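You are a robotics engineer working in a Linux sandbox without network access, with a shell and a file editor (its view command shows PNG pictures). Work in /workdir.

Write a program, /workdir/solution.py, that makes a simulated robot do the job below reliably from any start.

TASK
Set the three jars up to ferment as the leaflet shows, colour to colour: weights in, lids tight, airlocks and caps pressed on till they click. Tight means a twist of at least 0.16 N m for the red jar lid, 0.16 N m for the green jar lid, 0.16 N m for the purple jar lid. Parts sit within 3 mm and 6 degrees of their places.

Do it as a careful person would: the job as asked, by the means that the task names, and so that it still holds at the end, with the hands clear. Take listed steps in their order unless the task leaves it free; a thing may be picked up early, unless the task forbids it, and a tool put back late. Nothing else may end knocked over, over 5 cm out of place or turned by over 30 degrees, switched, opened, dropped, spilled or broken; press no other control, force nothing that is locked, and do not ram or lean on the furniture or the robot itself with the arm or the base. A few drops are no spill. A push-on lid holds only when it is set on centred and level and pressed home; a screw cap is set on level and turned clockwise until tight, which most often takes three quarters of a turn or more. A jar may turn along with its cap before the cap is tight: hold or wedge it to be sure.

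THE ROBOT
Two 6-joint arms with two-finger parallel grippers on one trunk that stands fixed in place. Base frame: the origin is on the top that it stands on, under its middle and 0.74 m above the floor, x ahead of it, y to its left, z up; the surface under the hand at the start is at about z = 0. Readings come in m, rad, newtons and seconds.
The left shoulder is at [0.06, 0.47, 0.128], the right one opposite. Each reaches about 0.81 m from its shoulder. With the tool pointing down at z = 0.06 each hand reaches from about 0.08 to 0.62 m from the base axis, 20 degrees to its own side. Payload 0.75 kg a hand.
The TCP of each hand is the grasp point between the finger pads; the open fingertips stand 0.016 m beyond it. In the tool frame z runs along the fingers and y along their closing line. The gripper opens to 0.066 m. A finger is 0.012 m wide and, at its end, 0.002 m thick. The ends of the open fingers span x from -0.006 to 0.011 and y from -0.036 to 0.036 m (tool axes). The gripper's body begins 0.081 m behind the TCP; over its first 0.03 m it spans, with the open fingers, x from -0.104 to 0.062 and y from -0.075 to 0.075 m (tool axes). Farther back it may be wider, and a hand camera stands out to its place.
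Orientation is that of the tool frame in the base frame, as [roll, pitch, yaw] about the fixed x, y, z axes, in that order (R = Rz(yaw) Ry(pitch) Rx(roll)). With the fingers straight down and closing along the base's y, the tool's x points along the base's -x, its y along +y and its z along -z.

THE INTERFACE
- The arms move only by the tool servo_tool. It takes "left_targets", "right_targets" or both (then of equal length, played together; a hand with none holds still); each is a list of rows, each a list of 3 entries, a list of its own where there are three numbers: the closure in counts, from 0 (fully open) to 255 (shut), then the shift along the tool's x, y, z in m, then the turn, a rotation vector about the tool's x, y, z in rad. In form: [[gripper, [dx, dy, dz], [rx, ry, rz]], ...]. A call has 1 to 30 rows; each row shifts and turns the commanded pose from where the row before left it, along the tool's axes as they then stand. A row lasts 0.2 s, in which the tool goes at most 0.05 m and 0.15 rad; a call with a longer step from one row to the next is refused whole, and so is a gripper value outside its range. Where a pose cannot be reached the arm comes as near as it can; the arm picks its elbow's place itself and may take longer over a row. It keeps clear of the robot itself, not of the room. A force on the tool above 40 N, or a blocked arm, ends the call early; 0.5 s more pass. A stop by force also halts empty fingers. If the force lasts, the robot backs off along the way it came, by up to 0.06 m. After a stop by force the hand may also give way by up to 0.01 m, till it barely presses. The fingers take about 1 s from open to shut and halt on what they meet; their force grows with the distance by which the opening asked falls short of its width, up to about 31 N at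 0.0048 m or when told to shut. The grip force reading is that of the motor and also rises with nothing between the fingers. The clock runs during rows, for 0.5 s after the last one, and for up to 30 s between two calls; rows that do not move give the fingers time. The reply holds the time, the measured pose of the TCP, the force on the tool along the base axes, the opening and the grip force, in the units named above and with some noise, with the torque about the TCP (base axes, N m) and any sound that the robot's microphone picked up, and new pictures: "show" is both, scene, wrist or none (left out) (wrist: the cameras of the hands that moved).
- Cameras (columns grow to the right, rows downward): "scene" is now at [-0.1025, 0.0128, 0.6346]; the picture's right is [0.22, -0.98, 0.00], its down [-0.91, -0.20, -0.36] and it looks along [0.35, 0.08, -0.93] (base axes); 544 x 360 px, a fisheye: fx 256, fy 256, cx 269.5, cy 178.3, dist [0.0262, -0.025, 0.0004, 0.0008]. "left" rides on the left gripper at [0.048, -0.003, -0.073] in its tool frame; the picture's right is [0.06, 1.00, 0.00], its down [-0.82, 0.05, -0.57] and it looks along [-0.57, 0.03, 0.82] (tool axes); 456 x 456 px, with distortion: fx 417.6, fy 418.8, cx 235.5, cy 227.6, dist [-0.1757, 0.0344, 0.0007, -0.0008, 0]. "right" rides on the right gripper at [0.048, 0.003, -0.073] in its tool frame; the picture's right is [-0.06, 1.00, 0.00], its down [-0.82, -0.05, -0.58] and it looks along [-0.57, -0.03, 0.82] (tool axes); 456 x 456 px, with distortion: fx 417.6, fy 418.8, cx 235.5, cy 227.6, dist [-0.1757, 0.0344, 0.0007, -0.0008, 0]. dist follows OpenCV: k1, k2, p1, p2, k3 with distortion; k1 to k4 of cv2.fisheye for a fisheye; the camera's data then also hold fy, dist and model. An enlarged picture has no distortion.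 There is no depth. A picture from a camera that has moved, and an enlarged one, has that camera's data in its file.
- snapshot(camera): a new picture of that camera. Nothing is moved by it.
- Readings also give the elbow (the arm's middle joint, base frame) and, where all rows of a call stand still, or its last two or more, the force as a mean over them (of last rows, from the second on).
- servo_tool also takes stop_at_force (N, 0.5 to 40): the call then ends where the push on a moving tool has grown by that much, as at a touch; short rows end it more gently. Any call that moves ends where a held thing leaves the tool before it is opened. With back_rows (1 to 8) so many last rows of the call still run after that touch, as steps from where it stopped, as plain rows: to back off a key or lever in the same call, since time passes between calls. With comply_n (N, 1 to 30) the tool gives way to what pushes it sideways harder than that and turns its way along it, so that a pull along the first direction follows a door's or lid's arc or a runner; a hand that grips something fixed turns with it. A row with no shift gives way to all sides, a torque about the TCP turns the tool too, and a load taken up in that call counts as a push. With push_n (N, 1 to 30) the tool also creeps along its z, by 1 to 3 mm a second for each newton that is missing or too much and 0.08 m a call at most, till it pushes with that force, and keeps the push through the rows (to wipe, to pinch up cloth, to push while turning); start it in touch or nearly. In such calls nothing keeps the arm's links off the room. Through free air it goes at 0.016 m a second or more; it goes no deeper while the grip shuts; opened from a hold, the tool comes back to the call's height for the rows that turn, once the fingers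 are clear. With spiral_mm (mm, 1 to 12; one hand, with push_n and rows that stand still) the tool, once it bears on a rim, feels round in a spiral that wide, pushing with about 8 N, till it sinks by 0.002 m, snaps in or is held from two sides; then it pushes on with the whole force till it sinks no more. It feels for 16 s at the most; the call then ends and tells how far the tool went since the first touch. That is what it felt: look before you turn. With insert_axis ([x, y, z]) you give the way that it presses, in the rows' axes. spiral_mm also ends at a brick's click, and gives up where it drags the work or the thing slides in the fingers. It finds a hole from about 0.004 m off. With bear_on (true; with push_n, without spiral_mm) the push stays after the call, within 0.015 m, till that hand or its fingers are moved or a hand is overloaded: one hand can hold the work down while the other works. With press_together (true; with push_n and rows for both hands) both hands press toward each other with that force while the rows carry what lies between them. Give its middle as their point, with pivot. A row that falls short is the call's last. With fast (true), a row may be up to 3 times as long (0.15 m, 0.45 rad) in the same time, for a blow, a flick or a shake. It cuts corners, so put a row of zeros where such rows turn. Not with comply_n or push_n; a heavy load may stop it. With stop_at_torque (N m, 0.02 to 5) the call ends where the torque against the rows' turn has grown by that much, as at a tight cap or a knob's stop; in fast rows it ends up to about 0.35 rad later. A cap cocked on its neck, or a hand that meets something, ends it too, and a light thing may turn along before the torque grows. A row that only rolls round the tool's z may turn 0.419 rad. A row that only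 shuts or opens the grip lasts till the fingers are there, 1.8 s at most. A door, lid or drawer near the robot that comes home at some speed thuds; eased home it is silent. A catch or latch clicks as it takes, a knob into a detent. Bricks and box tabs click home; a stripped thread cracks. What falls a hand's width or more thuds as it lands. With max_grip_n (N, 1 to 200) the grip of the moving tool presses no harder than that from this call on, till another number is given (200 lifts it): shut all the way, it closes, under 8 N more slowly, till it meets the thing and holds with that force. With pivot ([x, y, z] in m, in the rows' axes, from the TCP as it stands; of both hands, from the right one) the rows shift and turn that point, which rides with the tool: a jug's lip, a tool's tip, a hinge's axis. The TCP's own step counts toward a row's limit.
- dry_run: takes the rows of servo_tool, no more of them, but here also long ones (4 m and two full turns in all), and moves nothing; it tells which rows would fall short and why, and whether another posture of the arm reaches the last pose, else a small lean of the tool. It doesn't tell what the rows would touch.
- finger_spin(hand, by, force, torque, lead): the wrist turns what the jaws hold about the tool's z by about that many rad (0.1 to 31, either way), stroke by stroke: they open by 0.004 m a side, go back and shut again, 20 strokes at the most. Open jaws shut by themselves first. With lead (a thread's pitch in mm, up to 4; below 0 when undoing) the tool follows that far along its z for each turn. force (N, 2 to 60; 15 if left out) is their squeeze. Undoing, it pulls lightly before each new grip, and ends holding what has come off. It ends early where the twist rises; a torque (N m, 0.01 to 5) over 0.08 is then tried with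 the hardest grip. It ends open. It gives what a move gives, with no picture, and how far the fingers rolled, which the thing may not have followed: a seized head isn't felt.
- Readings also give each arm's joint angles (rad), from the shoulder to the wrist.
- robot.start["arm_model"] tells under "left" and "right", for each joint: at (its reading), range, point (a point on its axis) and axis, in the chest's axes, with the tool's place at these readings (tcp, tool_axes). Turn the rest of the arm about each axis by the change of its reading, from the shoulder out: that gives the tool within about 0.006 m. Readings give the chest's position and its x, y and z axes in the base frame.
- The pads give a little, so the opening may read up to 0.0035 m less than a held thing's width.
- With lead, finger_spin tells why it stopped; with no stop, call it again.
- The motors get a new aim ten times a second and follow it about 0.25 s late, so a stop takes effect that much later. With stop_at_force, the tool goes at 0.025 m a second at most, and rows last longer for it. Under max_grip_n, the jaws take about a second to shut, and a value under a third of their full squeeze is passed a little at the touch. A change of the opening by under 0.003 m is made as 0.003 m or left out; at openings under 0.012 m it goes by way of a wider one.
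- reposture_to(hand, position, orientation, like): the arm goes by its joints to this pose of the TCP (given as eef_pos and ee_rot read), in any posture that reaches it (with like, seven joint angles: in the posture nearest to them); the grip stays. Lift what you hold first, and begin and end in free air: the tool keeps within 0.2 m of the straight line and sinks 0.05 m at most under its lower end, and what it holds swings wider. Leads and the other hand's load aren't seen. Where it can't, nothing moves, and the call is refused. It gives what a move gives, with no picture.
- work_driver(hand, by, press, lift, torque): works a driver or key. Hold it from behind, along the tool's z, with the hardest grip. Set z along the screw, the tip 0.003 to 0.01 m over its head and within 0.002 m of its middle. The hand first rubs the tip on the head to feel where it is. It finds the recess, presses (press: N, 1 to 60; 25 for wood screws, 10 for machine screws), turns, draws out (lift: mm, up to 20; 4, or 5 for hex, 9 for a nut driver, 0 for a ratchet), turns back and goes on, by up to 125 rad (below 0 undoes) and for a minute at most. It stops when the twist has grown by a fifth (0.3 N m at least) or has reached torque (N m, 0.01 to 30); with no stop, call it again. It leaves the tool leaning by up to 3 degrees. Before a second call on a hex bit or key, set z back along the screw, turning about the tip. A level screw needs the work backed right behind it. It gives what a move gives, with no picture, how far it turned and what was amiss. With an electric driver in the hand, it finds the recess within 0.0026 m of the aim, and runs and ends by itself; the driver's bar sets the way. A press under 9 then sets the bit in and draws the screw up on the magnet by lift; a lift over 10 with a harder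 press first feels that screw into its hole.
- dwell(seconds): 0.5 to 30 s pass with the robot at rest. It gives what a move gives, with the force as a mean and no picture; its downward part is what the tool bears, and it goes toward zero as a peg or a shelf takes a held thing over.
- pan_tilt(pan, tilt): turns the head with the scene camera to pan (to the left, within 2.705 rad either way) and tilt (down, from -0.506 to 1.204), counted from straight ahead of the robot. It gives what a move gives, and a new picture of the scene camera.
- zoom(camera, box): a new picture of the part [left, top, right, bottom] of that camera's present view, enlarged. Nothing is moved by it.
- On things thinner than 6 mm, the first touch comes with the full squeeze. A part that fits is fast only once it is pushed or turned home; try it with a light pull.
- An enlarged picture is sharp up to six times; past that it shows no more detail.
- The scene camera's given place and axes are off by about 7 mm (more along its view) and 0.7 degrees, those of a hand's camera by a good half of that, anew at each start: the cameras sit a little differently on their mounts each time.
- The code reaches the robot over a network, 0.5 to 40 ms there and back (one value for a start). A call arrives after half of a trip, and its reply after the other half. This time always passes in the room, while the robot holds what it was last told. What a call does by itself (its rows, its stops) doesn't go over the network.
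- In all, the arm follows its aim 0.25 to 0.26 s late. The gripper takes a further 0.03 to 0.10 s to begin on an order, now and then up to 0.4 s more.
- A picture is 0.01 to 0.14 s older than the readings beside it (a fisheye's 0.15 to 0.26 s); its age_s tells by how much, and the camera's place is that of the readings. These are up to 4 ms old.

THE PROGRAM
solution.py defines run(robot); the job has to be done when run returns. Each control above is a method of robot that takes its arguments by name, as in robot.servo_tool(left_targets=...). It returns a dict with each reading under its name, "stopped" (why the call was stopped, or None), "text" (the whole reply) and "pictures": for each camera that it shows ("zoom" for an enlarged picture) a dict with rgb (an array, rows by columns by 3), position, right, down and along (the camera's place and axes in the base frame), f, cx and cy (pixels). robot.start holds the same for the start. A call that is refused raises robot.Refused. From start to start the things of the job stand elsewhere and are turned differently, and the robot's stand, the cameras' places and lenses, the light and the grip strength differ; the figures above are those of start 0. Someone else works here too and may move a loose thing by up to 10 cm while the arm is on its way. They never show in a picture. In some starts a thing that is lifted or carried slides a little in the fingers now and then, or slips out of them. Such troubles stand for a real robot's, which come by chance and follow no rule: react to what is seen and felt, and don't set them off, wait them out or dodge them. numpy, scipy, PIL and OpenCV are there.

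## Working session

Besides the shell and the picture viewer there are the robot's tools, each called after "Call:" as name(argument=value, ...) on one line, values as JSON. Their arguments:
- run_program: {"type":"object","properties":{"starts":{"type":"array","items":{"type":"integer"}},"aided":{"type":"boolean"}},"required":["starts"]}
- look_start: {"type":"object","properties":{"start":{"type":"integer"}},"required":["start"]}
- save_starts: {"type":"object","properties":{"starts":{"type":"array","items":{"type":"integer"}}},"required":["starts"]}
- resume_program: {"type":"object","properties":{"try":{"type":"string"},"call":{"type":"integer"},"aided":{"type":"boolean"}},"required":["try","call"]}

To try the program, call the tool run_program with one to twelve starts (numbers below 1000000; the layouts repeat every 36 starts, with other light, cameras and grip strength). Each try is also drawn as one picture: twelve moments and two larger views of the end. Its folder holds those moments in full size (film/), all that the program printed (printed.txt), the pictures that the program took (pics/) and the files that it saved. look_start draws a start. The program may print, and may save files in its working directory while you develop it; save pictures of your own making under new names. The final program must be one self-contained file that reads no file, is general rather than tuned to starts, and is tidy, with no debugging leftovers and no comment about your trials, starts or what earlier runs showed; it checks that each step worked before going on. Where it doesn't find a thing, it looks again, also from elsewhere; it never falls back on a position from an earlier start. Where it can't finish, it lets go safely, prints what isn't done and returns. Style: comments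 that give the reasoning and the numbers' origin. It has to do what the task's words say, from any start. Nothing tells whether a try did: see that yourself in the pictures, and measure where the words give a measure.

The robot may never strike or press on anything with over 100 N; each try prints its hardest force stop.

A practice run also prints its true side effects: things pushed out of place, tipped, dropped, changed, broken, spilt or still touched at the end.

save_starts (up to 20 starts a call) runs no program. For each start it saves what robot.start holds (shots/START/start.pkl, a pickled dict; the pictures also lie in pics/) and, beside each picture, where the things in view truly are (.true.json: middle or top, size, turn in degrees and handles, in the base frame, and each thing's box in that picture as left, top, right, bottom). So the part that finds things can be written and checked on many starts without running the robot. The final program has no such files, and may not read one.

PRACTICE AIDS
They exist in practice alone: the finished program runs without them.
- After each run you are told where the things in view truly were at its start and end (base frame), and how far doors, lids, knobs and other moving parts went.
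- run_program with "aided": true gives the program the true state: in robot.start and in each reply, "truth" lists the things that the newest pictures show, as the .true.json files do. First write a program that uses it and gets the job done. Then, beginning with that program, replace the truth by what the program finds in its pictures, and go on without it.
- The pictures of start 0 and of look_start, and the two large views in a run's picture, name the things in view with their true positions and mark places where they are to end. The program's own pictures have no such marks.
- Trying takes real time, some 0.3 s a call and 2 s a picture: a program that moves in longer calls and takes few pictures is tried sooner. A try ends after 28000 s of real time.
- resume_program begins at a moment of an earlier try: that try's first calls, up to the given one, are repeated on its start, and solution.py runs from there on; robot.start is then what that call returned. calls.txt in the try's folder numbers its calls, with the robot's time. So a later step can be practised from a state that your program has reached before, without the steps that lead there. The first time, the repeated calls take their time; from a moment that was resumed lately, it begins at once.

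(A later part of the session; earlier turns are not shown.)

```bash
cd /workdir && cat src/b_view.py src/c_shapes.py src/e_world.py
```

```text
# ---------------------------------------------------------------- pictures

class View:
    """A picture, balanced so that the white table reads (1, 1, 1), with its camera."""

    def __init__(self, picture, balance=True):
        u, _, vt = np.linalg.svd(np.array([picture['right'], picture['down'], picture['along']], float).T)
        self.pose = frame(picture['position'], u @ vt)
        self.focal = np.array([picture['f'], picture.get('fy', picture['f'])], float)
        self.centre = np.array([picture['cx'], picture['cy']], float)
        self.model, self.dist = picture.get('model'), picture.get('dist')
        rgb = np.asarray(picture['rgb'], np.float32)
        self.rgb = balanced(rgb) if balance else rgb
        self.size = np.array(rgb.shape[1::-1])
        self.hidden = np.zeros(rgb.shape[:2], np.float32)
        self.channels = {}

    @property
    def eye(self):
        return self.pose[:3, 3]

    def lens(self, ray):
        """OpenCV's two lens models, from camera axes to pixels."""
        depth = np.maximum(ray[..., 2], 1e-4)
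        x, y, k = ray[..., 0] / depth, ray[..., 1] / depth, self.dist
        if self.model == 'fisheye':
            r = np.hypot(x, y) + 1e-12
            t = np.arctan(r)
            s = t * (1 + k[0] * t ** 2 + k[1] * t ** 4 + k[2] * t ** 6 + k[3] * t ** 8) / r
            x, y = x * s, y * s
        elif self.model:
            m = np.minimum(x * x + y * y, 1.5)
            s = 1 + m * (k[0] + m * (k[1] + m * k[4]))
            x, y = (x * s + 2 * k[2] * x * y + k[3] * (m + 2 * x * x),
                    y * s + k[2] * (m + 2 * y * y) + 2 * k[3] * x * y)
        return np.stack([x, y], -1) * self.focal + self.centre

    def project(self, points):
        return self.lens((np.asarray(points) - self.eye) @ self.pose[:3, :3])

    def shows(self, pixels):
        inside = ((pixels > 3) & (pixels < self.size - 4)).all(-1)
        return inside & (sample(self.hidden, pixels) < 0.01)

    def channel(self, name):
        if name not in self.channels:
            self.channels[name] = colourness(self.rgb, name).astype(np.float32)
        return self.channels[name]


def balanced(raw):
    """Takes the colour cast from the brighter, nearly grey pixels. Where the table
    is overexposed, the fingers serve instead, which are a little redder than it,
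    and a clipped channel is taken to be as bright as the brightest."""
    pixels = raw[::4, ::4].reshape(-1, 3) + 1
    top = pixels.max(1)
    grey = np.ptp(pixels, axis=1) < 0.25 * top
    table = grey & (top >= np.percentile(top, 45))
    if not table.any():
        return raw / np.float32(200)
    usable, tint = table & (top < 250), np.float32(1)
    if usable.mean() < 0.08 and (grey & (top < 120)).mean() > 0.05:
        usable, tint = grey & (top < 120), np.float32([1.035, 1, 0.985])
    cast = np.median(pixels[usable] / pixels[usable, 1:2], 0) / tint if usable.any() else np.float32(1)
    rgb = raw / cast
    rgb = np.where(raw >= 252, rgb.max(2, keepdims=True), rgb)
    return rgb / (np.median(rgb[::4, ::4].reshape(-1, 3)[table]) + 1)


def colourness(rgb, name):
    """How much each pixel has of a colour, whatever the brightness: 0 for grey."""
    r, g, b = rgb[..., 0], rgb[..., 1], rgb[..., 2]
    top = np.maximum(np.maximum(r, g), b)
    if name == 'dark':
        return -np.log(top + 0.25)
    if name == 'rack':
        return np.clip(np.max([colourness(rgb, n) for n in ('wood', 'red', 'green', 'purple')], 0), 0, 0.3)
    if name == 'glass':
        return (g - r - 3 * np.maximum(g - b - 0.05, 0) - np.maximum(b - g - 0.01, 0)) / (top + 0.08)
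    if name == 'pickles':
        return (g - b - 2 * np.maximum(r - g, 0)) / (top + 0.08)
    if name == 'beets':
        return ((r + b) / 2 - g - np.maximum(np.abs(r - b) - 0.12 * top, 0)) / (top + 0.08)
    if name == 'wood':
        return 2 * np.minimum(r - g, g - b) / (top + 0.08)
    if name == 'red':
        return (np.minimum(r - g, r - b) - np.maximum(g - b, 0)) / (top + 0.08)
    if name == 'green':
        return np.minimum(g - r, g - b) / (top + 0.08)
    return np.minimum(b - g, 2 * (r - g)) / (top + 0.08)


def sample(image, pixels):
    """Bilinear samples; remap takes at most 32767 rows, hence the padded block."""
    flat = pixels.reshape(-1, 2)
    block = np.zeros((len(flat) // 256 + 1, 256, 2), np.float32)
    block.reshape(-1, 2)[:len(flat)] = flat
    values = cv2.remap(image, block, None, cv2.INTER_LINEAR, borderMode=cv2.BORDER_REPLICATE)
    return values.reshape((-1,) + image.shape[2:])[:len(flat)].reshape(pixels.shape[:-1] + image.shape[2:])


def table_map(tiles):
    """Joins enlarged pictures of one camera into the picture that the camera
    would take if it looked straight down: a map of the table, 0.8 mm a pixel."""
    eye, step = np.array(tiles[0]['position']), 0.8 * MM
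    x, y = np.arange(0.84, -0.06, -step), np.arange(0.76, -0.76, -step)
    total, weight = np.zeros((len(x), len(y), 3), np.float32), np.full((len(x), len(y)), 1e-6, np.float32)
    for tile in (View(t, balance=False) for t in tiles):
        K = np.array([[tile.focal[0], 0, tile.centre[0]], [0, tile.focal[1], tile.centre[1]], [0, 0, 1]])
        H = K @ tile.pose[:3, :3].T @ np.array([[0, -step, x[0] - eye[0]], [-step, 0, y[0] - eye[1]], [0, 0, -eye[2]]])
        rim = np.minimum(*[np.minimum(k, n - 1 - k) for k, n in zip(np.indices(tile.size[::-1]), tile.size[::-1])])
        part, share = [cv2.warpPerspective(a, H, (len(y), len(x)), flags=cv2.INTER_LINEAR | cv2.WARP_INVERSE_MAP)
                       for a in (tile.rgb, rim.astype(np.float32) ** 2)]
        total += part * share[..., None]
        weight += share
    view = View(dict(rgb=total / weight[..., None], position=eye, right=-EY, down=-EX, along=-EZ, f=eye[2] / step,
                     cx=(y[0] - eye[1]) / step, cy=(x[0] - eye[0]) / step))
    view.hidden = (weight < 4).astype(np.float32)
    return view


# ------------------------------------------------------------------ shapes
# Each shape tells which edges a camera sees of it: rows of point, tangent,
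# outward normal and whether the edge is part of the outline.

def edge_rows(points, tangents, normals, outline):
    rows = np.empty((len(points), 10))
    rows[:, :3], rows[:, 3:6], rows[:, 6:9], rows[:, 9] = points, tangents, normals, outline
    return rows


class Box:
    def __init__(self, low, high):
        self.low, self.high = np.array(low) * MM, np.array(high) * MM

    def distance(self, points):
        d = np.maximum(self.low - points, points - self.high)
        return np.linalg.norm(np.maximum(d, 0), axis=-1) + np.minimum(d.max(-1), 0)

    def skin(self, step=12 * MM):
        points = grid(*[np.linspace(a, b, int((b - a) / step) + 2) for a, b in zip(self.low, self.high)])
        return points[self.distance(points) > -1e-6]

    def edges(self, eye):
        rows, ends, faces = [], (self.low, self.high), (eye < self.low, eye > self.high)
        for a, i, j in itertools.product(range(3), (0, 1), (0, 1)):
            b, c = (a + 1) % 3, (a + 2) % 3
            if faces[i][b] or faces[j][c]:
                points = np.tile(ends[i] * np.eye(3)[b] + ends[j] * np.eye(3)[c], (int(4 + 150 * (self.high - self.low)[a]), 1))
                points[:, a] = np.linspace(self.low[a] + 4 * MM, self.high[a] - 4 * MM, len(points))
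                normal = (2 * i - 1) * np.eye(3)[b] + (2 * j - 1) * np.eye(3)[c]
                rows.append(edge_rows(points, np.eye(3)[a], unit(normal), faces[i][b] != faces[j][c]))
        return np.vstack(rows)


class Lathe:
    """A round shape about z, from its (radius, height) profile in mm, bottom to top."""

    def __init__(self, *profile):
        self.profile = np.array([(0, profile[0][1]), *profile, (0, profile[-1][1])]) * MM
        self.steps = np.diff(self.profile, axis=0)
        self.normals = unit(self.steps[:, ::-1] * [1, -1])

    def radius(self, z):
        return np.interp(z, self.profile[1:-1, 1], self.profile[1:-1, 0], left=0, right=0)

    def distance(self, points):
        flat = np.stack([np.hypot(points[..., 0], points[..., 1]), points[..., 2]], -1)
        offset = flat[..., None, :] - self.profile[:-1]
        share = np.clip((offset * self.steps).sum(-1) / (self.steps ** 2).sum(-1), 0, 1)
        d = np.linalg.norm(offset - share[..., None] * self.steps, axis=-1).min(-1)
        return np.where(flat[..., 0] < self.radius(flat[..., 1]), -d, d)

    def skin(self):
        around = np.linspace(0, 2 * np.pi, 12, endpoint=False)
        return np.array([(r * np.cos(a), r * np.sin(a), z) for r, z in self.profile[1:-1] for a in around])

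    def edges(self, eye):
        rows, profile, normals = [], self.profile, self.normals
        around = np.linspace(0, 2 * np.pi, 40, endpoint=False)
        out = np.stack([np.cos(around), np.sin(around), 0 * around], 1)
        faces = normals[:, :1] * (out @ eye - profile[:-1, :1]) + normals[:, 1:] * (eye[2] - profile[:-1, 1:]) > 0
        for i in range(1, len(profile) - 1):
            (r, z), normal = profile[i], unit(normals[i - 1] + normals[i])
            convex = normals[i - 1] @ self.steps[i] < 0
            seen = faces[i - 1] | faces[i] if convex else faces[i - 1] & faces[i]
            seen &= np.arange(40) % (1 if r > 10 * MM else 2) == 0
            rows.append(edge_rows(out * r + EZ * z, np.cross(EZ, out), out * normal[0] + EZ * normal[1],
                                  faces[i - 1] != faces[i])[seen])
        for start, step, normal in zip(profile, self.steps, normals):
            if abs(normal[0]) < 0.1:
                continue
            # Where the line of sight grazes this band of the surface.
            cosine = (start[0] - normal[1] * (eye[2] - start[1]) / normal[0]) / (np.hypot(*eye[:2]) + 1e-9)
            count = int(np.linalg.norm(step) / (2.5 * MM))
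            if abs(cosine) < 1 and count:
                band = start + step * (np.arange(count)[:, None] + 0.5) / count
                for a in np.arctan2(eye[1], eye[0]) + np.arccos(cosine) * np.array([1, -1]):
                    plane = np.array([[np.cos(a), np.sin(a), 0], EZ])
                    rows.append(edge_rows(band @ plane, unit(step) @ plane, normal @ plane, True))
        rows = np.vstack(rows)
        # An edge with more of the shape behind it is no part of the outline.
        rows[:, 9] *= ~self.hides(rows[:, :3] + 1.2 * MM * rows[:, 6:9], 2 * rows[:, :3] - eye)
        return rows[~self.hides(rows[:, :3] + 0.4 * MM * rows[:, 6:9], eye)]

    def hides(self, points, eye):
        sight = points[:, None] + unit(eye - points)[:, None] * np.arange(1, 70, 1.5)[:, None] * MM
        return (np.hypot(sight[..., 0], sight[..., 1]) < self.radius(sight[..., 2])).any(1)


def placed(edges, pose):
    return np.c_[apply(pose, edges[:, :3]), edges[:, 3:6] @ pose[:3, :3].T, edges[:, 6:9] @ pose[:3, :3].T, edges[:, 9]]


def across(view, edges):
    """The edges' pixels and the outward direction across them in the picture."""
    pixels = view.project(edges[:, :3])
    normals = unit(view.project(edges[:, :3] + 1e-4 * edges[:, 3:6]) - pixels)[:, ::-1] * [1, -1]
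    outward = view.project(edges[:, :3] + 1e-4 * edges[:, 6:9]) - pixels
    return pixels, normals * np.where((outward * normals).sum(1) < 0, -1, 1)[:, None]


def match_edges(view, edges, reach, channel=None):
    """Seeks each edge within reach pixels across it: as a drop of the named
    channel on the way out, or else as any step of colour. Returns the pixels
    found, the directions of the search and the steps' heights (0: none)."""
    pixels, normals = across(view, edges)
    offsets = np.arange(-reach - 1.5, reach + 1.51, 0.5)
    lines = pixels[:, None] + normals[:, None] * offsets[:, None]
    strips = lines[:, :, None] + (normals[:, ::-1] * [1, -1])[:, None, None] * np.array([[-1], [0], [1]])
    profile = sample(view.channel(channel) if channel else view.rgb, strips).mean(2)
    steps = profile[:, :-4] - profile[:, 4:]
    if not channel:
        steps = np.linalg.norm(steps, axis=-1)
    peak = steps[:, 1:-1].argmax(1) + 1
    before, height, after = (steps[np.arange(len(peak)), peak + k] for k in (-1, 0, 1))
    clear = (height >= before) & (height >= after)
    offset = offsets[peak + 2] + clear * 0.25 * (before - after) / np.minimum(before - 2 * height + after, -1e-9)
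    found = pixels + normals * offset[:, None]
    return found, normals, height * (clear & view.shows(found) & view.shows(pixels))


# --------------------------------------------------------------- the things
# Sizes in mm. A part's frame is the one in which it ends: z up, origin under its middle.

COLOURS = ('red', 'green', 'purple')
RACK_BODY = Box((-43.7, -150, 0), (43.7, 150, 38))
POCKET_Y = {'red': 0.105, 'green': 0.0, 'purple': -0.105}
LEAFLET_LEAN = 28 * DEG


class Kind:
    """solids: what must not be bumped into. look: the piece that shows in its
    colour. spot: a point that is sure to show in that colour."""

    def __init__(self, name, solids, look=None, spot=(0, 0, 0)):
        self.name, self.solids, self.look, self.spot = name, solids, look or solids[0], np.array(spot) * MM
        self.skin = np.vstack([solid.skin() for solid in solids])
        self.middle = (self.skin.min(0) + self.skin.max(0)) / 2
        self.extent = np.linalg.norm(self.skin - self.middle, axis=1).max()

    def edges(self, eye):
        rows = self.look.edges(eye)
        if self is AIRLOCK:
            # The cone hides the bell, and has no colour itself when seen through the body.
            bell = AIRLOCK_BELL.edges(eye)
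            rows = np.vstack([rows[~AIRLOCK_BODY.hides(rows[:, :3], eye)], bell[~self.look.hides(bell[:, :3], eye)]])
        return rows


RACK = Kind('rack', [RACK_BODY, Box((-13, -176, 0), (13, 176, 7))], spot=(-37, 0, 38))
BLOCK = Kind('block', [Box((-29, -97, 0), (29, 97, 22))], spot=(0, 35, 22))
LEAFLET = Kind('leaflet', [Box((-3, -212, 0), (90, 212, 300))])
# Of a jar, only the vegetables show well.
JAR = Kind('jar', [Box((-28, -28, 0), (28, 28, 85)), Lathe((24, 85), (24, 110))],
           Box((-24, -24, 3), (24, 24, 81)), (0, 0, 35))
WEIGHT = Kind('weight', [Lathe((18, 0), (19, 1), (19, 7), (17, 9), (7, 9), (7, 21), (5, 23))], spot=(0, 0, 14))
LID = Kind('lid', [Lathe((27.7, 0), (27.5, 15.2), (10, 15.2), (10, 20.2))], spot=(-20, 0, 15))
# An airlock shows its stem, collar, neck and cone, and a bell inside its clear body.
AIRLOCK_STEM = Lathe((2, 0), (4, 2.5), (4, 9), (8.6, 9), (8.6, 14), (6.1, 14), (6.1, 26.5), (13.7, 33))
AIRLOCK_BODY = Lathe((13.7, 33.2), (15.8, 35.3), (15.8, 58), (15.8, 81))
AIRLOCK_BELL = Lathe((9, 39), (9, 65), (6.5, 68))
AIRLOCK = Kind('airlock', [AIRLOCK_STEM, AIRLOCK_BODY], spot=(0, 0, 17))
CAP = Kind('cap', [Lathe((18.9, 0), (18.9, 10.5), (15.9, 14))], spot=(0, 0, 14))
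# In the leaflet's order.
KINDS = (JAR, WEIGHT, LID, AIRLOCK, CAP)
# The robot's own standing parts: the head's leaning pole and the arms' feet.
POLE = Kind('pole', [Lathe((45, 0), (45, 30), (35, 30), (35, 700))])
FOOT = Kind('foot', [Lathe((105, 0), (105, 60), (70, 80), (70, 170))])


class Thing:
    def __init__(self, kind, colour=None, pose=None):
        self.kind, self.colour, self.pose = kind, colour, pose
        self.done = False
        self.channel = {JAR: {'green': 'pickles', 'purple': 'beets'}.get(colour, colour), WEIGHT: 'glass'}.get(kind, colour)

    def __str__(self):
        return f'weight for the {self.colour} jar' if self.kind is WEIGHT else f'{self.colour} {self.kind.name}'

    @property
    def middle(self):
        return apply(self.pose, self.kind.middle)


def hand_points(opening):
    """Points on the gripper (tool axes) and the room that each needs round it."""
    z = np.array([16, 8, 0, -10, -20, -32, -44, -56, -68])
    back, front = np.interp(-z, [-16, 35, 70], [-5, -21, -26]), np.interp(-z, [-16, 20, 70], [10, 17, 22])
    inner, outer = np.interp(-z, [0, 35], [0, 4]), np.interp(-z, [-16, 20, 80], [2.5, 18.5, 42])
    finger = np.vstack([np.c_[x, y, z] for x in (back, (back + front) / 2, front) for y in (inner, outer)])
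    finger = finger * MM + EY * opening / 2
    points = np.vstack([finger, finger * [1, -1, 1], HAND_BODY])
    return points, np.where(np.arange(len(points)) < 2 * len(finger), 0, 3 * MM)


# The gripper's body: the fingers' rail, the camera, the bracket opposite to it, the motor.
HAND_BODY = np.vstack([box.skin(0.02) for box in (
    Box((-28, -75, -112), (28, 75, -81)), Box((28, -20, -105), (63, 20, -62)),
    Box((-104, -23, -135), (-28, 23, -81)), Box((-35, -40, -175), (35, 40, -112)))])


class World:
    def __init__(self):
        self.rack, self.block, self.leaflet = Thing(RACK, 'rack'), Thing(BLOCK, 'wood'), Thing(LEAFLET)
        self.table = np.array([(-0.03, -0.66), (0.7, 0.66)])
        self.parts = [Thing(kind, colour) for kind in KINDS for colour in COLOURS]
        self.fixed = [self.rack, self.block, self.leaflet, Thing(POLE, pose=turn_y(-9 * DEG)),
                      *(Thing(FOOT, pose=shift(*s[:2])) for s in SHOULDER.values())]

    def part(self, kind, colour):
        return next(p for p in self.parts if p.kind is kind and p.colour == colour)

    def distance(self, points, skip=()):
        """From each point to the nearest thing (the table aside), up to 0.09 m."""
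        result = np.full(points.shape[:-1], 0.09)
        for thing in self.fixed + self.parts:
            if thing.pose is not None and thing not in skip:
                offset = points - thing.middle
                near = np.einsum('...i,...i', offset, offset) < (thing.kind.extent + 0.09) ** 2
                local = apply(inverse(thing.pose), points[near])
                result[near] = np.min([result[near], *(solid.distance(local) for solid in thing.kind.solids)], 0)
        return result

    def clearance(self, arm, joints, opening, carried=None, skip=(), table=0.0):
        """The least room round the arm, its hand and the points that it carries,
        for each set of joint angles. Fingers and load count the table as lying
        that much lower, since they have to work right on it."""
        points, room = hand_points(opening)
        if carried is not None:
            points, room = np.vstack([points, carried]), np.r_[room, np.zeros(len(carried))]
        cloud = []
        for q in joints:
            tool, (_, _, elbow, wrist, _, _), _ = chain(arm.side, q + arm.error[:6])
            links = np.vstack([np.linspace(elbow, wrist, 9), wrist + 0.03 * tool[:3, 2]])
            cloud.append(np.vstack([apply(tool, points), links]) + arm.error[10:13])
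        cloud, room = np.array(cloud), np.r_[room, np.full(10, 0.042)]
        return (np.minimum(self.distance(cloud, skip), cloud[..., 2] + table * (room == 0)) - room).min(1)
```

```bash
cd /workdir && cat src/f_find.py src/g_route.py
```

```text
# ---------------------------------------------------------- finding things

# The step in each channel at which an outline counts as fully there.
CONTRAST = {'red': 0.15, 'green': 0.15, 'purple': 0.15, 'pickles': 0.09, 'beets': 0.045, 'glass': 0.05,
            'wood': 0.12, 'rack': 0.2}
# The contrast at which a thing counts as seen. Lids and caps can pass for each
# other and for an airlock's stem, so at first they are taken only with more.
SEEN, SURE = 0.42, {LID: 0.3, CAP: 0.35}


def outline(view, kind, pose):
    edges = kind.edges(apply(inverse(pose), view.eye))
    return placed(edges[edges[:, 9] > 0], pose)


def misfits(matches):
    return np.concatenate([((view.project(points) - found) * normals).sum(1) for view, points, found, normals in matches])


def contrast(view, thing, pose, shifts, hidden):
    """For each shift of the pose: how much of the outline has the thing's
    colour just inside it and not just outside, from 0 to 1."""
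    edges = outline(view, thing.kind, pose)
    edges = edges[::len(edges) // 100 + 1]
    pixels, normals = across(view, edges)
    gap = normals * 2.2 * MM * view.focal[0] / ((pose[:3, 3] - view.eye) @ view.pose[:3, 2])
    pixels = view.project(edges[:, :3] + shifts[:, None])
    channel, full, weights = view.channel(thing.channel), CONTRAST[thing.channel], None
    if thing.kind is AIRLOCK:
        # The bell is pale behind the clear body, and counts less.
        bell = apply(inverse(pose), edges[:, :3])[:, 2] > 36 * MM
        full, weights = np.where(bell, 0.3 * full, full), np.where(bell, 0.6, 1)
    inner, outer = sample(channel, pixels - gap), sample(channel, pixels + gap)
    step = np.clip((np.minimum(inner, 2.5 * full) - np.maximum(outer, -0.5 * full)) / full, -0.3, 1)
    return np.average(np.where(view.shows(pixels) & (sample(hidden, pixels - gap) < 0.5), step, 0.2), 1, weights)


def lying(heading, pitch=0.0, height=16 * MM):
    """An airlock on its side, the axis at its middle so high, its open end raised by pitch."""
    return shift(z=height) @ turn_z(heading) @ turn_y(np.pi / 2 - pitch) @ shift(z=-AIRLOCK.middle[2])


def attitudes(kind, lean):
    """The ways in which a thing may rest on the table."""
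    if kind is AIRLOCK:
        return [lying(heading * DEG, lean[0] * DEG, lean[1] * MM) for heading in range(0, 360, 10)]
    turns = {JAR: range(0, 90, 10), BLOCK: range(0, 180, 4), RACK: [0]}.get(kind, [0])
    return [turn_z(angle * DEG) for angle in turns]


def highest(candidates):
    return max(candidates, key=lambda c: c[1], default=(None, 0.0))


def search(view, thing, world, hidden, near=None, radius=0.0, lean=(0, 16)):
    """The pose on the table that fits the picture best, and its contrast."""
    kind, poses = thing.kind, attitudes(thing.kind, lean)
    low, high = world.table if near is None else np.clip([near[:2] - radius, near[:2] + radius], *world.table)
    pitch = 4 * MM if kind in (JAR, BLOCK, RACK) else 2.5 * MM
    spots = grid(np.arange(low[0], high[0], pitch), np.arange(low[1], high[1], pitch), [apply(poses[0], kind.spot)[2]])
    pixels = view.project(spots)
    # A jar's neck pales its contents in a ring, so three heights are tried.
    probes = spots[:, None] + EZ * np.array([-0.025, 0, 0.04] if kind is JAR else [0])[:, None]
    coloured = sample(view.channel(thing.channel), view.project(probes)).max(1) > 0.5 * CONTRAST[thing.channel]
    spots = spots[coloured & view.shows(pixels) & (sample(hidden, pixels) < 0.5)]
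    if kind is not RACK:
        spots = spots[world.distance(spots, [world.block, *world.parts]) > 3 * MM]
    cells = np.unique(np.round(spots[:, :2] / 0.07) @ [1, 1000], return_inverse=True)[1]

    def best(pose, shifts):
        scores = contrast(view, thing, pose, shifts, hidden)
        return frame(shifts[scores.argmax()]) @ pose, scores.max()

    def polished(pose):
        steps = np.linspace(-0.75, 0.75, 7) * pitch
        turns = [0] if len(poses) == 1 else np.linspace(-6, 6, 5) * DEG
        middle = pose @ shift(*kind.spot)
        return highest(best(nudged(middle, np.r_[0, 0, 0, 0, 0, turn]) @ shift(*-kind.spot), grid(steps, steps, [0]))
                       for turn in turns)
    coarse = [highest(best(frame(group.mean(0) - apply(attitude, kind.spot)) @ attitude, group - group.mean(0))
                      for attitude in poses) for group in (spots[cells == cell] for cell in np.unique(cells))]
    return highest(polished(pose) for pose, _ in sorted(coarse, key=lambda c: -c[1])[:3])


def refine(views, thing, pose, spread, world=None, start=5 * MM):
    """Fits the pose to the edges in the views, by steps about the thing's middle
    of about the given spread. Returns the pose and the share of the outline in
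    view that then lies on an edge. Edges are first taken in the thing's colour,
    which ignores shadows, and last in all colours, which is sharper."""
    kind = thing.kind
    middle, back, step = pose @ shift(*kind.middle), shift(*-kind.middle), np.zeros(6)
    for reach in (start, start * 0.6, 2 * MM, 1.2 * MM, 0.8 * MM, 0.6 * MM):
        pose, matches, count = nudged(middle, step) @ back, [], 0
        fine = reach < 1 * MM and kind is not JAR
        for view in views:
            edges = kind.edges(apply(inverse(pose), view.eye))
            edges = edges if fine else edges[edges[:, 9] > 0]
            points = apply(pose, edges[:, :3])
            seen = view.shows(view.project(points))
            if world is not None:
                sight = points[:, None] + unit(view.eye - points)[:, None] * np.arange(4, 130, 5)[:, None] * MM
                seen &= world.distance(sight, [thing]).min(1) > 0
            if not seen.any():
                continue
            edges = edges[seen]
            pixels = max(reach * view.focal[0] / ((middle[:3, 3] - view.eye) @ view.pose[:3, 2]), 1.5)
            found, normals, steps = match_edges(view, placed(edges, pose), round(2 * pixels) / 2, None if fine else thing.channel)
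            good = steps > (0.035 if fine else 0.15 * CONTRAST[thing.channel])
            matches.append((view, edges[good, :3], found[good], normals[good], edges[good, 9] > 0))
            count += edges[:, 9].sum()
        if sum(len(m[1]) for m in matches) < 12:
            return pose, 0.0

        def residuals(x):
            moved = nudged(middle, x) @ back
            return misfits([(m[0], apply(moved, m[1]), m[2], m[3]) for m in matches])
        step, _ = solve(residuals, step, 0, spread, max(pixels / 3, 0.6), 3)
    close = np.abs(residuals(step)) < (2.0 if kind is JAR else 1.0)
    return nudged(middle, step) @ back, (close & np.concatenate([m[4] for m in matches])).sum() / max(count, 25)


def resting(kind, height=1.5 * MM):
    """How far a thing on the table may be off a first guess, for refine()."""
    return np.array([5 * MM, 5 * MM, height, 0.15 * DEG, 0.15 * DEG, (6 if kind in (JAR, AIRLOCK, BLOCK, RACK) else 0.01) * DEG])


def blank(view, hidden, thing):
    """Marks the pixels that a known thing covers, so that nothing else is made of them."""
    for solid in thing.kind.solids:
        pixels = view.project(apply(thing.pose, solid.skin()))
        if np.abs(pixels).max() < 5000:
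            hull = cv2.convexHull(np.round(pixels).astype(np.int32))
            cv2.fillConvexPoly(hidden, hull, 1)
            cv2.polylines(hidden, [hull], True, 1, 5)


def find_table(view, world):
    """Draws the table's bounds in to where the map stops being white."""
    x, y = np.arange(0.2, 0.75, 0.004), np.arange(-0.72, 0.72, 0.004)
    rgb = sample(view.rgb, view.project(grid(x, y, [0]))).reshape(len(x), len(y), 3)
    white = (rgb.min(2) > 0.6) & (np.ptp(rgb, axis=2) < 0.15)
    off = y[(white[x < 0.6].mean(0) < 0.3) & (np.abs(y) > 0.45)]
    beyond = x[(white[:, np.abs(y) < 0.5].mean(1) < 0.5) & (x > 0.55)]
    world.table[:, 1] = off[off < 0].max(initial=-0.7) + 0.01, off[off > 0].min(initial=0.7) - 0.01
    world.table[1, 0] = beyond.min(initial=0.72) - 0.01


def find_leaflet(view):
    """By its print: the digits 5 and 6 and two dark drawings of the rack, with
    blank paper round them (mm to the left of its middle, and up the sheet)."""
    marks = np.array([(191, 127), (91, 127), (25, 57), (0, 53), (-25, 49), (-120, 67), (-150, 67), (-180, 67),
                      (0, 20), (-150, 30), (-150, 100), (-50, 125), (-100, 40), (150, 12), (60, 100), (30, 125)])
    points = apply(turn_y(LEAFLET_LEAN), np.c_[np.zeros(len(marks)), marks] * MM)
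    dark = cv2.GaussianBlur(view.channel('dark'), (0, 0), 4)
    places, best, best_pose = grid(np.arange(0.36, 0.7, 0.004), np.arange(-0.35, 0.35, 0.004), [0]), 0, None
    for angle in np.arange(-30, 31, 2) * DEG:
        values = sample(dark, view.project(places[:, None] + apply(turn_z(angle), points)))
        scores = np.sort(values[:, :8])[:, 1:6].mean(1) - np.sort(values[:, 8:])[:, 2:7].mean(1)
        if scores.max() > best:
            best, best_pose = scores.max(), frame(places[scores.argmax()]) @ turn_z(angle) @ turn_y(LEAFLET_LEAN)
    return best_pose, best


class Head:
    """The scene camera, turned so that it sees the whole table."""

    def __init__(self, robot):
        self.robot, self.correction = robot, np.zeros(6)
        self.wide = View(robot.pan_tilt(pan=0, tilt=1.1)['pictures']['scene'])

    def zoom(self, centre, side):
        corner = np.clip(centre - side / 2, 0, self.wide.size - side)
        return self.robot.zoom(camera='scene', box=[int(k) for k in (*corner, *(corner + side))])['pictures']['zoom']

    def map(self):
        corners = self.wide.project(grid([0, 0.3, 0.64], [-0.62, 0, 0.62], [0, 0.1]))
        low, high = corners.min(0), corners.max(0)
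        side = ((high - low) / [4, 2]).max() + 6
        centres = grid(*[np.linspace(a + side / 2, b - side / 2, n) for a, b, n in zip(low, high, (4, 2))])
        view = table_map([self.zoom(centre, side) for centre in centres])
        view.pose = nudged(view.pose, self.correction)
        return view

    def close_up(self, point):
        view = View(self.zoom(self.wide.project(point), 70))
        view.pose = nudged(view.pose, self.correction)
        return view

    def find_rack(self, view, world):
        """The rack fixes the frame of all later work. It is level and on the
        table, which also corrects the height and lean of this camera."""
        rack, given = world.rack, view.pose
        rack.pose, score = search(view, rack, world, view.hidden, np.array([0.3, 0]), 0.25)
        if score < 0.5:
            raise Trouble('the rack was not found')
        start, x = rack.pose, np.zeros(6)

        def residuals(x):
            self.correction = np.r_[0, 0, x[3:], 0]
            view.pose, rack.pose = nudged(given, self.correction), nudged(start, np.r_[x[:2], 0, 0, 0, x[2]])
            return misfits([(view, apply(rack.pose, local), found, normals)])
        for reach in (8, 5, 3, 2, 2):
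            _, points, found, normals = match_rack(view, rack, reach)
            local = apply(inverse(rack.pose), points)
            x, _ = solve(residuals, x, 0, np.array([0.03, 0.03, 3 * DEG, 0.008, 0.7 * DEG, 0.7 * DEG]), max(reach / 4, 0.4))
            residuals(x)


def match_rack(view, rack, reach):
    edges = outline(view, RACK, rack.pose)
    found, normals, steps = match_edges(view, edges, reach, 'rack' if reach > 2 else None)
    return view, edges[steps > 0.06, :3], found[steps > 0.06], normals[steps > 0.06]


def in_block(view, thing, world, hidden):
    """An airlock may still stand in one of the block's three holes, on its collar."""
    shifts = grid([0], [-0.07, 0, 0.07], [0]) @ world.block.pose[:3, :3].T
    pose = world.block.pose @ shift(z=13 * MM)
    scores = contrast(view, thing, pose, shifts, hidden)
    return frame(shifts[scores.argmax()]) @ pose, scores.max()


def survey(view, world, things):
    """Finds the things in a map of the table, the surest kinds first. One that
    does not show keeps the place where it was last seen."""
    hidden = view.hidden.copy()
    for thing in [world.rack, *world.parts]:
        if thing.pose is not None and thing not in things:
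            blank(view, hidden, thing)
    found = {}
    things = sorted(things, key=lambda t: (BLOCK, JAR, LID, CAP, AIRLOCK, WEIGHT).index(t.kind))
    for sure in (True, False):
        for thing in (t for t in things if t not in found):
            pose, score = search(view, thing, world, hidden)
            if thing.kind is AIRLOCK and world.block.pose is not None:
                pose, score = highest([(pose, score), in_block(view, thing, world, hidden)])
            if score > (SURE.get(thing.kind, 0) if sure else 0) + SEEN:
                found[thing] = score
                thing.pose, _ = refine([view], thing, pose, resting(thing.kind, 0.1 * MM), start=3 * MM)
                if thing.kind is not BLOCK:
                    blank(view, hidden, thing)
    return found


# ------------------------------------------------------------------ routes

TRAVEL_ROOM = 0.018


def carried_points(arm):
    return None if arm.held is None else apply(arm.in_hand, arm.held.kind.skin)


def raised(arm, q, height, inward):
    """The way from q straight up to a height, drawn toward the shoulder by at least inward."""
    start = arm.pose(q)
    toward = unit((SHOULDER[arm.side] - start[:3, 3]) * [1, 1, 0])
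    for pull in inward + np.array([0, 0.02, 0.05, 0.09]):
        path = arm.line(nudged(start, np.r_[toward * pull + EZ * max(height - start[2, 3], 0), 0, 0, 0]), start)
        if path is not None:
            return [q, *path]
    return None


def swing(arm, start, goal):
    """The way by the joints; an open jar is kept upright along it."""
    path = list(np.linspace(start, goal, int(np.abs(goal - start).max() / 0.04) + 2))
    if arm.held is not None and arm.held.kind is JAR:
        for i in range(1, len(path) - 1):
            pose = arm.pose(path[i])
            q = arm.joints_for(nudged(pose, np.r_[0, 0, 0, np.cross((pose @ arm.in_hand)[:3, 2], EZ)]))
            if q is None or np.abs(q - path[i]).max() > 0.6:
                return None
            path[i] = q
    return path


def route(world, arm, goal, opening):
    """The lowest clear way to the goal: up, across, down. Low, so that whatever
    slips from the fingers falls as short a way as can be."""
    carried = carried_points(arm)
    at_ends = world.clearance(arm, [arm.q, goal], opening, carried)
    ends = np.array([arm.pose()[:3, 3], arm.pose(goal)[:3, 3]])
    best, best_room = None, -np.inf
    heights = np.arange(ends[:, 2].min(), 0.36, 0.02)
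    for height, inward in sorted(itertools.product(heights, (0, 0.06, 0.14)), key=lambda c: c[0] + 1.5 * c[1]):
        up, down = raised(arm, arm.q, height, inward), raised(arm, goal, height, inward)
        over = up and down and swing(arm, up[-1], down[-1])
        if not over:
            continue
        path = up + over[1:-1] + down[::-1]
        # Near its ends the way can have no more room than the ends have.
        gone = np.linalg.norm(np.array([arm.pose(q)[:3, 3] for q in path])[:, None] - ends, axis=2)
        needed = np.minimum((at_ends - 2 * MM + 0.15 * gone).min(1), TRAVEL_ROOM)
        room = (world.clearance(arm, path, opening, carried) - needed).min()
        if room >= 0:
            return path[1:]
        if room > best_room:
            best, best_room = path[1:], room
    if best_room < -0.012:
        raise Trouble(f'no clear way for the {arm.side} arm')
    return best


def travel(world, arm, goal, **options):
    if not arm.anchored:
        arm.anchor()
    arm.follow(route(world, arm, goal, max(arm.opening, FULL_OPENING * (1 - arm.grip / 255))), **options)


def parking(arm):
    """High up beside the table, out of the head's sight of it and of the other arm's way."""
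    return np.array([0.45 * np.sign(SHOULDER[arm.side][1]), -0.78, 1.87, 0, 1.75, 0])


def park(world, arm):
    if np.abs(arm.q - parking(arm)).max() > 0.1:
        travel(world, arm, parking(arm), pace=0.035)


# ------------------------------------------------------------- calibration
# The hands truly lie degrees off their readings. The rack is screwed down and
# of known size, so each arm looks at it from several sides, and the errors of
# its joints are fitted to those pictures. The fingers' edges, seen in the same
# pictures, tell how the camera sits on the hand.

CAMERA = frame((0.048, 0, -0.073)) @ turn_y(-34.8 * DEG)


def calibration_postures(world, arm, count):
    """Clear postures with the rack in view, as unlike each other as can be."""
    random, found = np.random.default_rng(0), []
    for _ in range(1500):
        heading, tilt, roll, along, far = random.uniform((-np.pi, 0, -np.pi, -0.1, 0.19), (np.pi, 0.8, np.pi, 0.1, 0.28))
        camera = turn_z(heading) @ turn_y(np.pi - tilt) @ turn_z(roll) @ CAMERA
        camera[:3, 3] = apply(world.rack.pose, (0, along, 0.03)) - far * camera[:3, 2]
        q = arm.joints_for(camera @ inverse(CAMERA)) if camera[2, 2] < -0.6 else None
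        if q is not None and q[2] > 0.6 and q[4] > 0.5 and abs(q[3]) < 1.2:
            found.append(q)
    found = np.array(found)[world.clearance(arm, found, FULL_OPENING) > 0.04]
    if len(found) < count:
        raise Trouble(f'the {arm.side} arm has no clear view of the rack')
    scaled, chosen = found / found.std(0), [0]
    while len(chosen) < count:
        chosen.append(np.linalg.norm(scaled[:, None] - scaled[chosen], axis=2).min(1).argmax())
    return sorted(found[chosen], key=lambda q: q[5])


def fit_mount(arm, views):
    for reach in (25, 14, 8, 5, 3, 2):
        matches = []
        for view in views:
            view.pose, edges = nudged(view.given_mount, arm.mount), finger_edges(view.opening)
            view.hidden = np.zeros_like(view.hidden)
            found, normals, steps = match_edges(view, edges, reach, 'dark')
            matches.append((view, edges[steps > 0.3, :3], found[steps > 0.3], normals[steps > 0.3]))

        def residuals(mount):
            for view in views:
                view.pose = nudged(view.given_mount, mount)
            return misfits(matches)
        arm.mount, _ = solve(residuals, arm.mount, 0, MOUNT_SPREAD, max(reach / 3, 0.4))
    for view in views:
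        arm.locate(view)


def aim_at_rack(view, rack):
    """Turns and shifts one view until the rack's outline lies on the picture."""
    start, edges = view.pose, outline(view, RACK, rack.pose)
    wood = cv2.GaussianBlur(view.channel('rack'), (0, 0), 2)
    turns = Rotation.from_rotvec(grid(*[np.arange(-7, 7.1, 1) * DEG] * 3))
    axes = turns.as_matrix() @ start[:3, :3]
    inner, outer = (view.lens((edges[:, :3] + side * 3 * MM * edges[:, 6:9] - view.eye) @ axes) for side in (-1, 1))
    score = ((sample(wood, inner) - sample(wood, outer)) * view.shows(outer)).sum(1)
    step = np.r_[0, 0, 0, turns.as_rotvec()[score.argmax()]]
    for reach in (12, 8, 5, 3):
        view.pose = nudged(start, step)
        match = match_rack(view, rack, reach)

        def residuals(x):
            view.pose = nudged(start, x)
            return misfits([match])
        step, _ = solve(residuals, step, 0, np.r_[np.full(3, 0.015), np.full(3, 0.08)], reach / 4)
    return match


def fit_arm(arm, views, rack):
    """Returns how far the rack's edges lie off the fit in each view, in pixels."""
    matches = [aim_at_rack(view, rack) for view in views]

    def residuals(error):
        for view in views:
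            view.pose = arm.pose(view.q, error) @ view.mount
        return misfits(matches)
    for scale, reach in ((20, 0), (6, 0), (2, 6), (1, 3), (0.6, 2), (0.5, 0)):
        arm.error, _ = solve(residuals, arm.error, 0, ARM_SPREAD, scale)
        residuals(arm.error)
        if reach:
            matches = [match_rack(view, rack, reach) for view in views]
    return np.array([np.median(np.abs(misfits([m]))) if len(m[1]) > 20 else np.inf for m in matches])


def calibrate(world, arm):
    views = []
    for i, q in enumerate(calibration_postures(world, arm, 8)):
        arm.grip = counts((0.066, 0.04, 0.055, 0.025)[i % 4])
        travel(world, arm, q)
        views.append(arm.view())
    fit_mount(arm, views)
    return fit_arm(arm, views, world.rack), views
```

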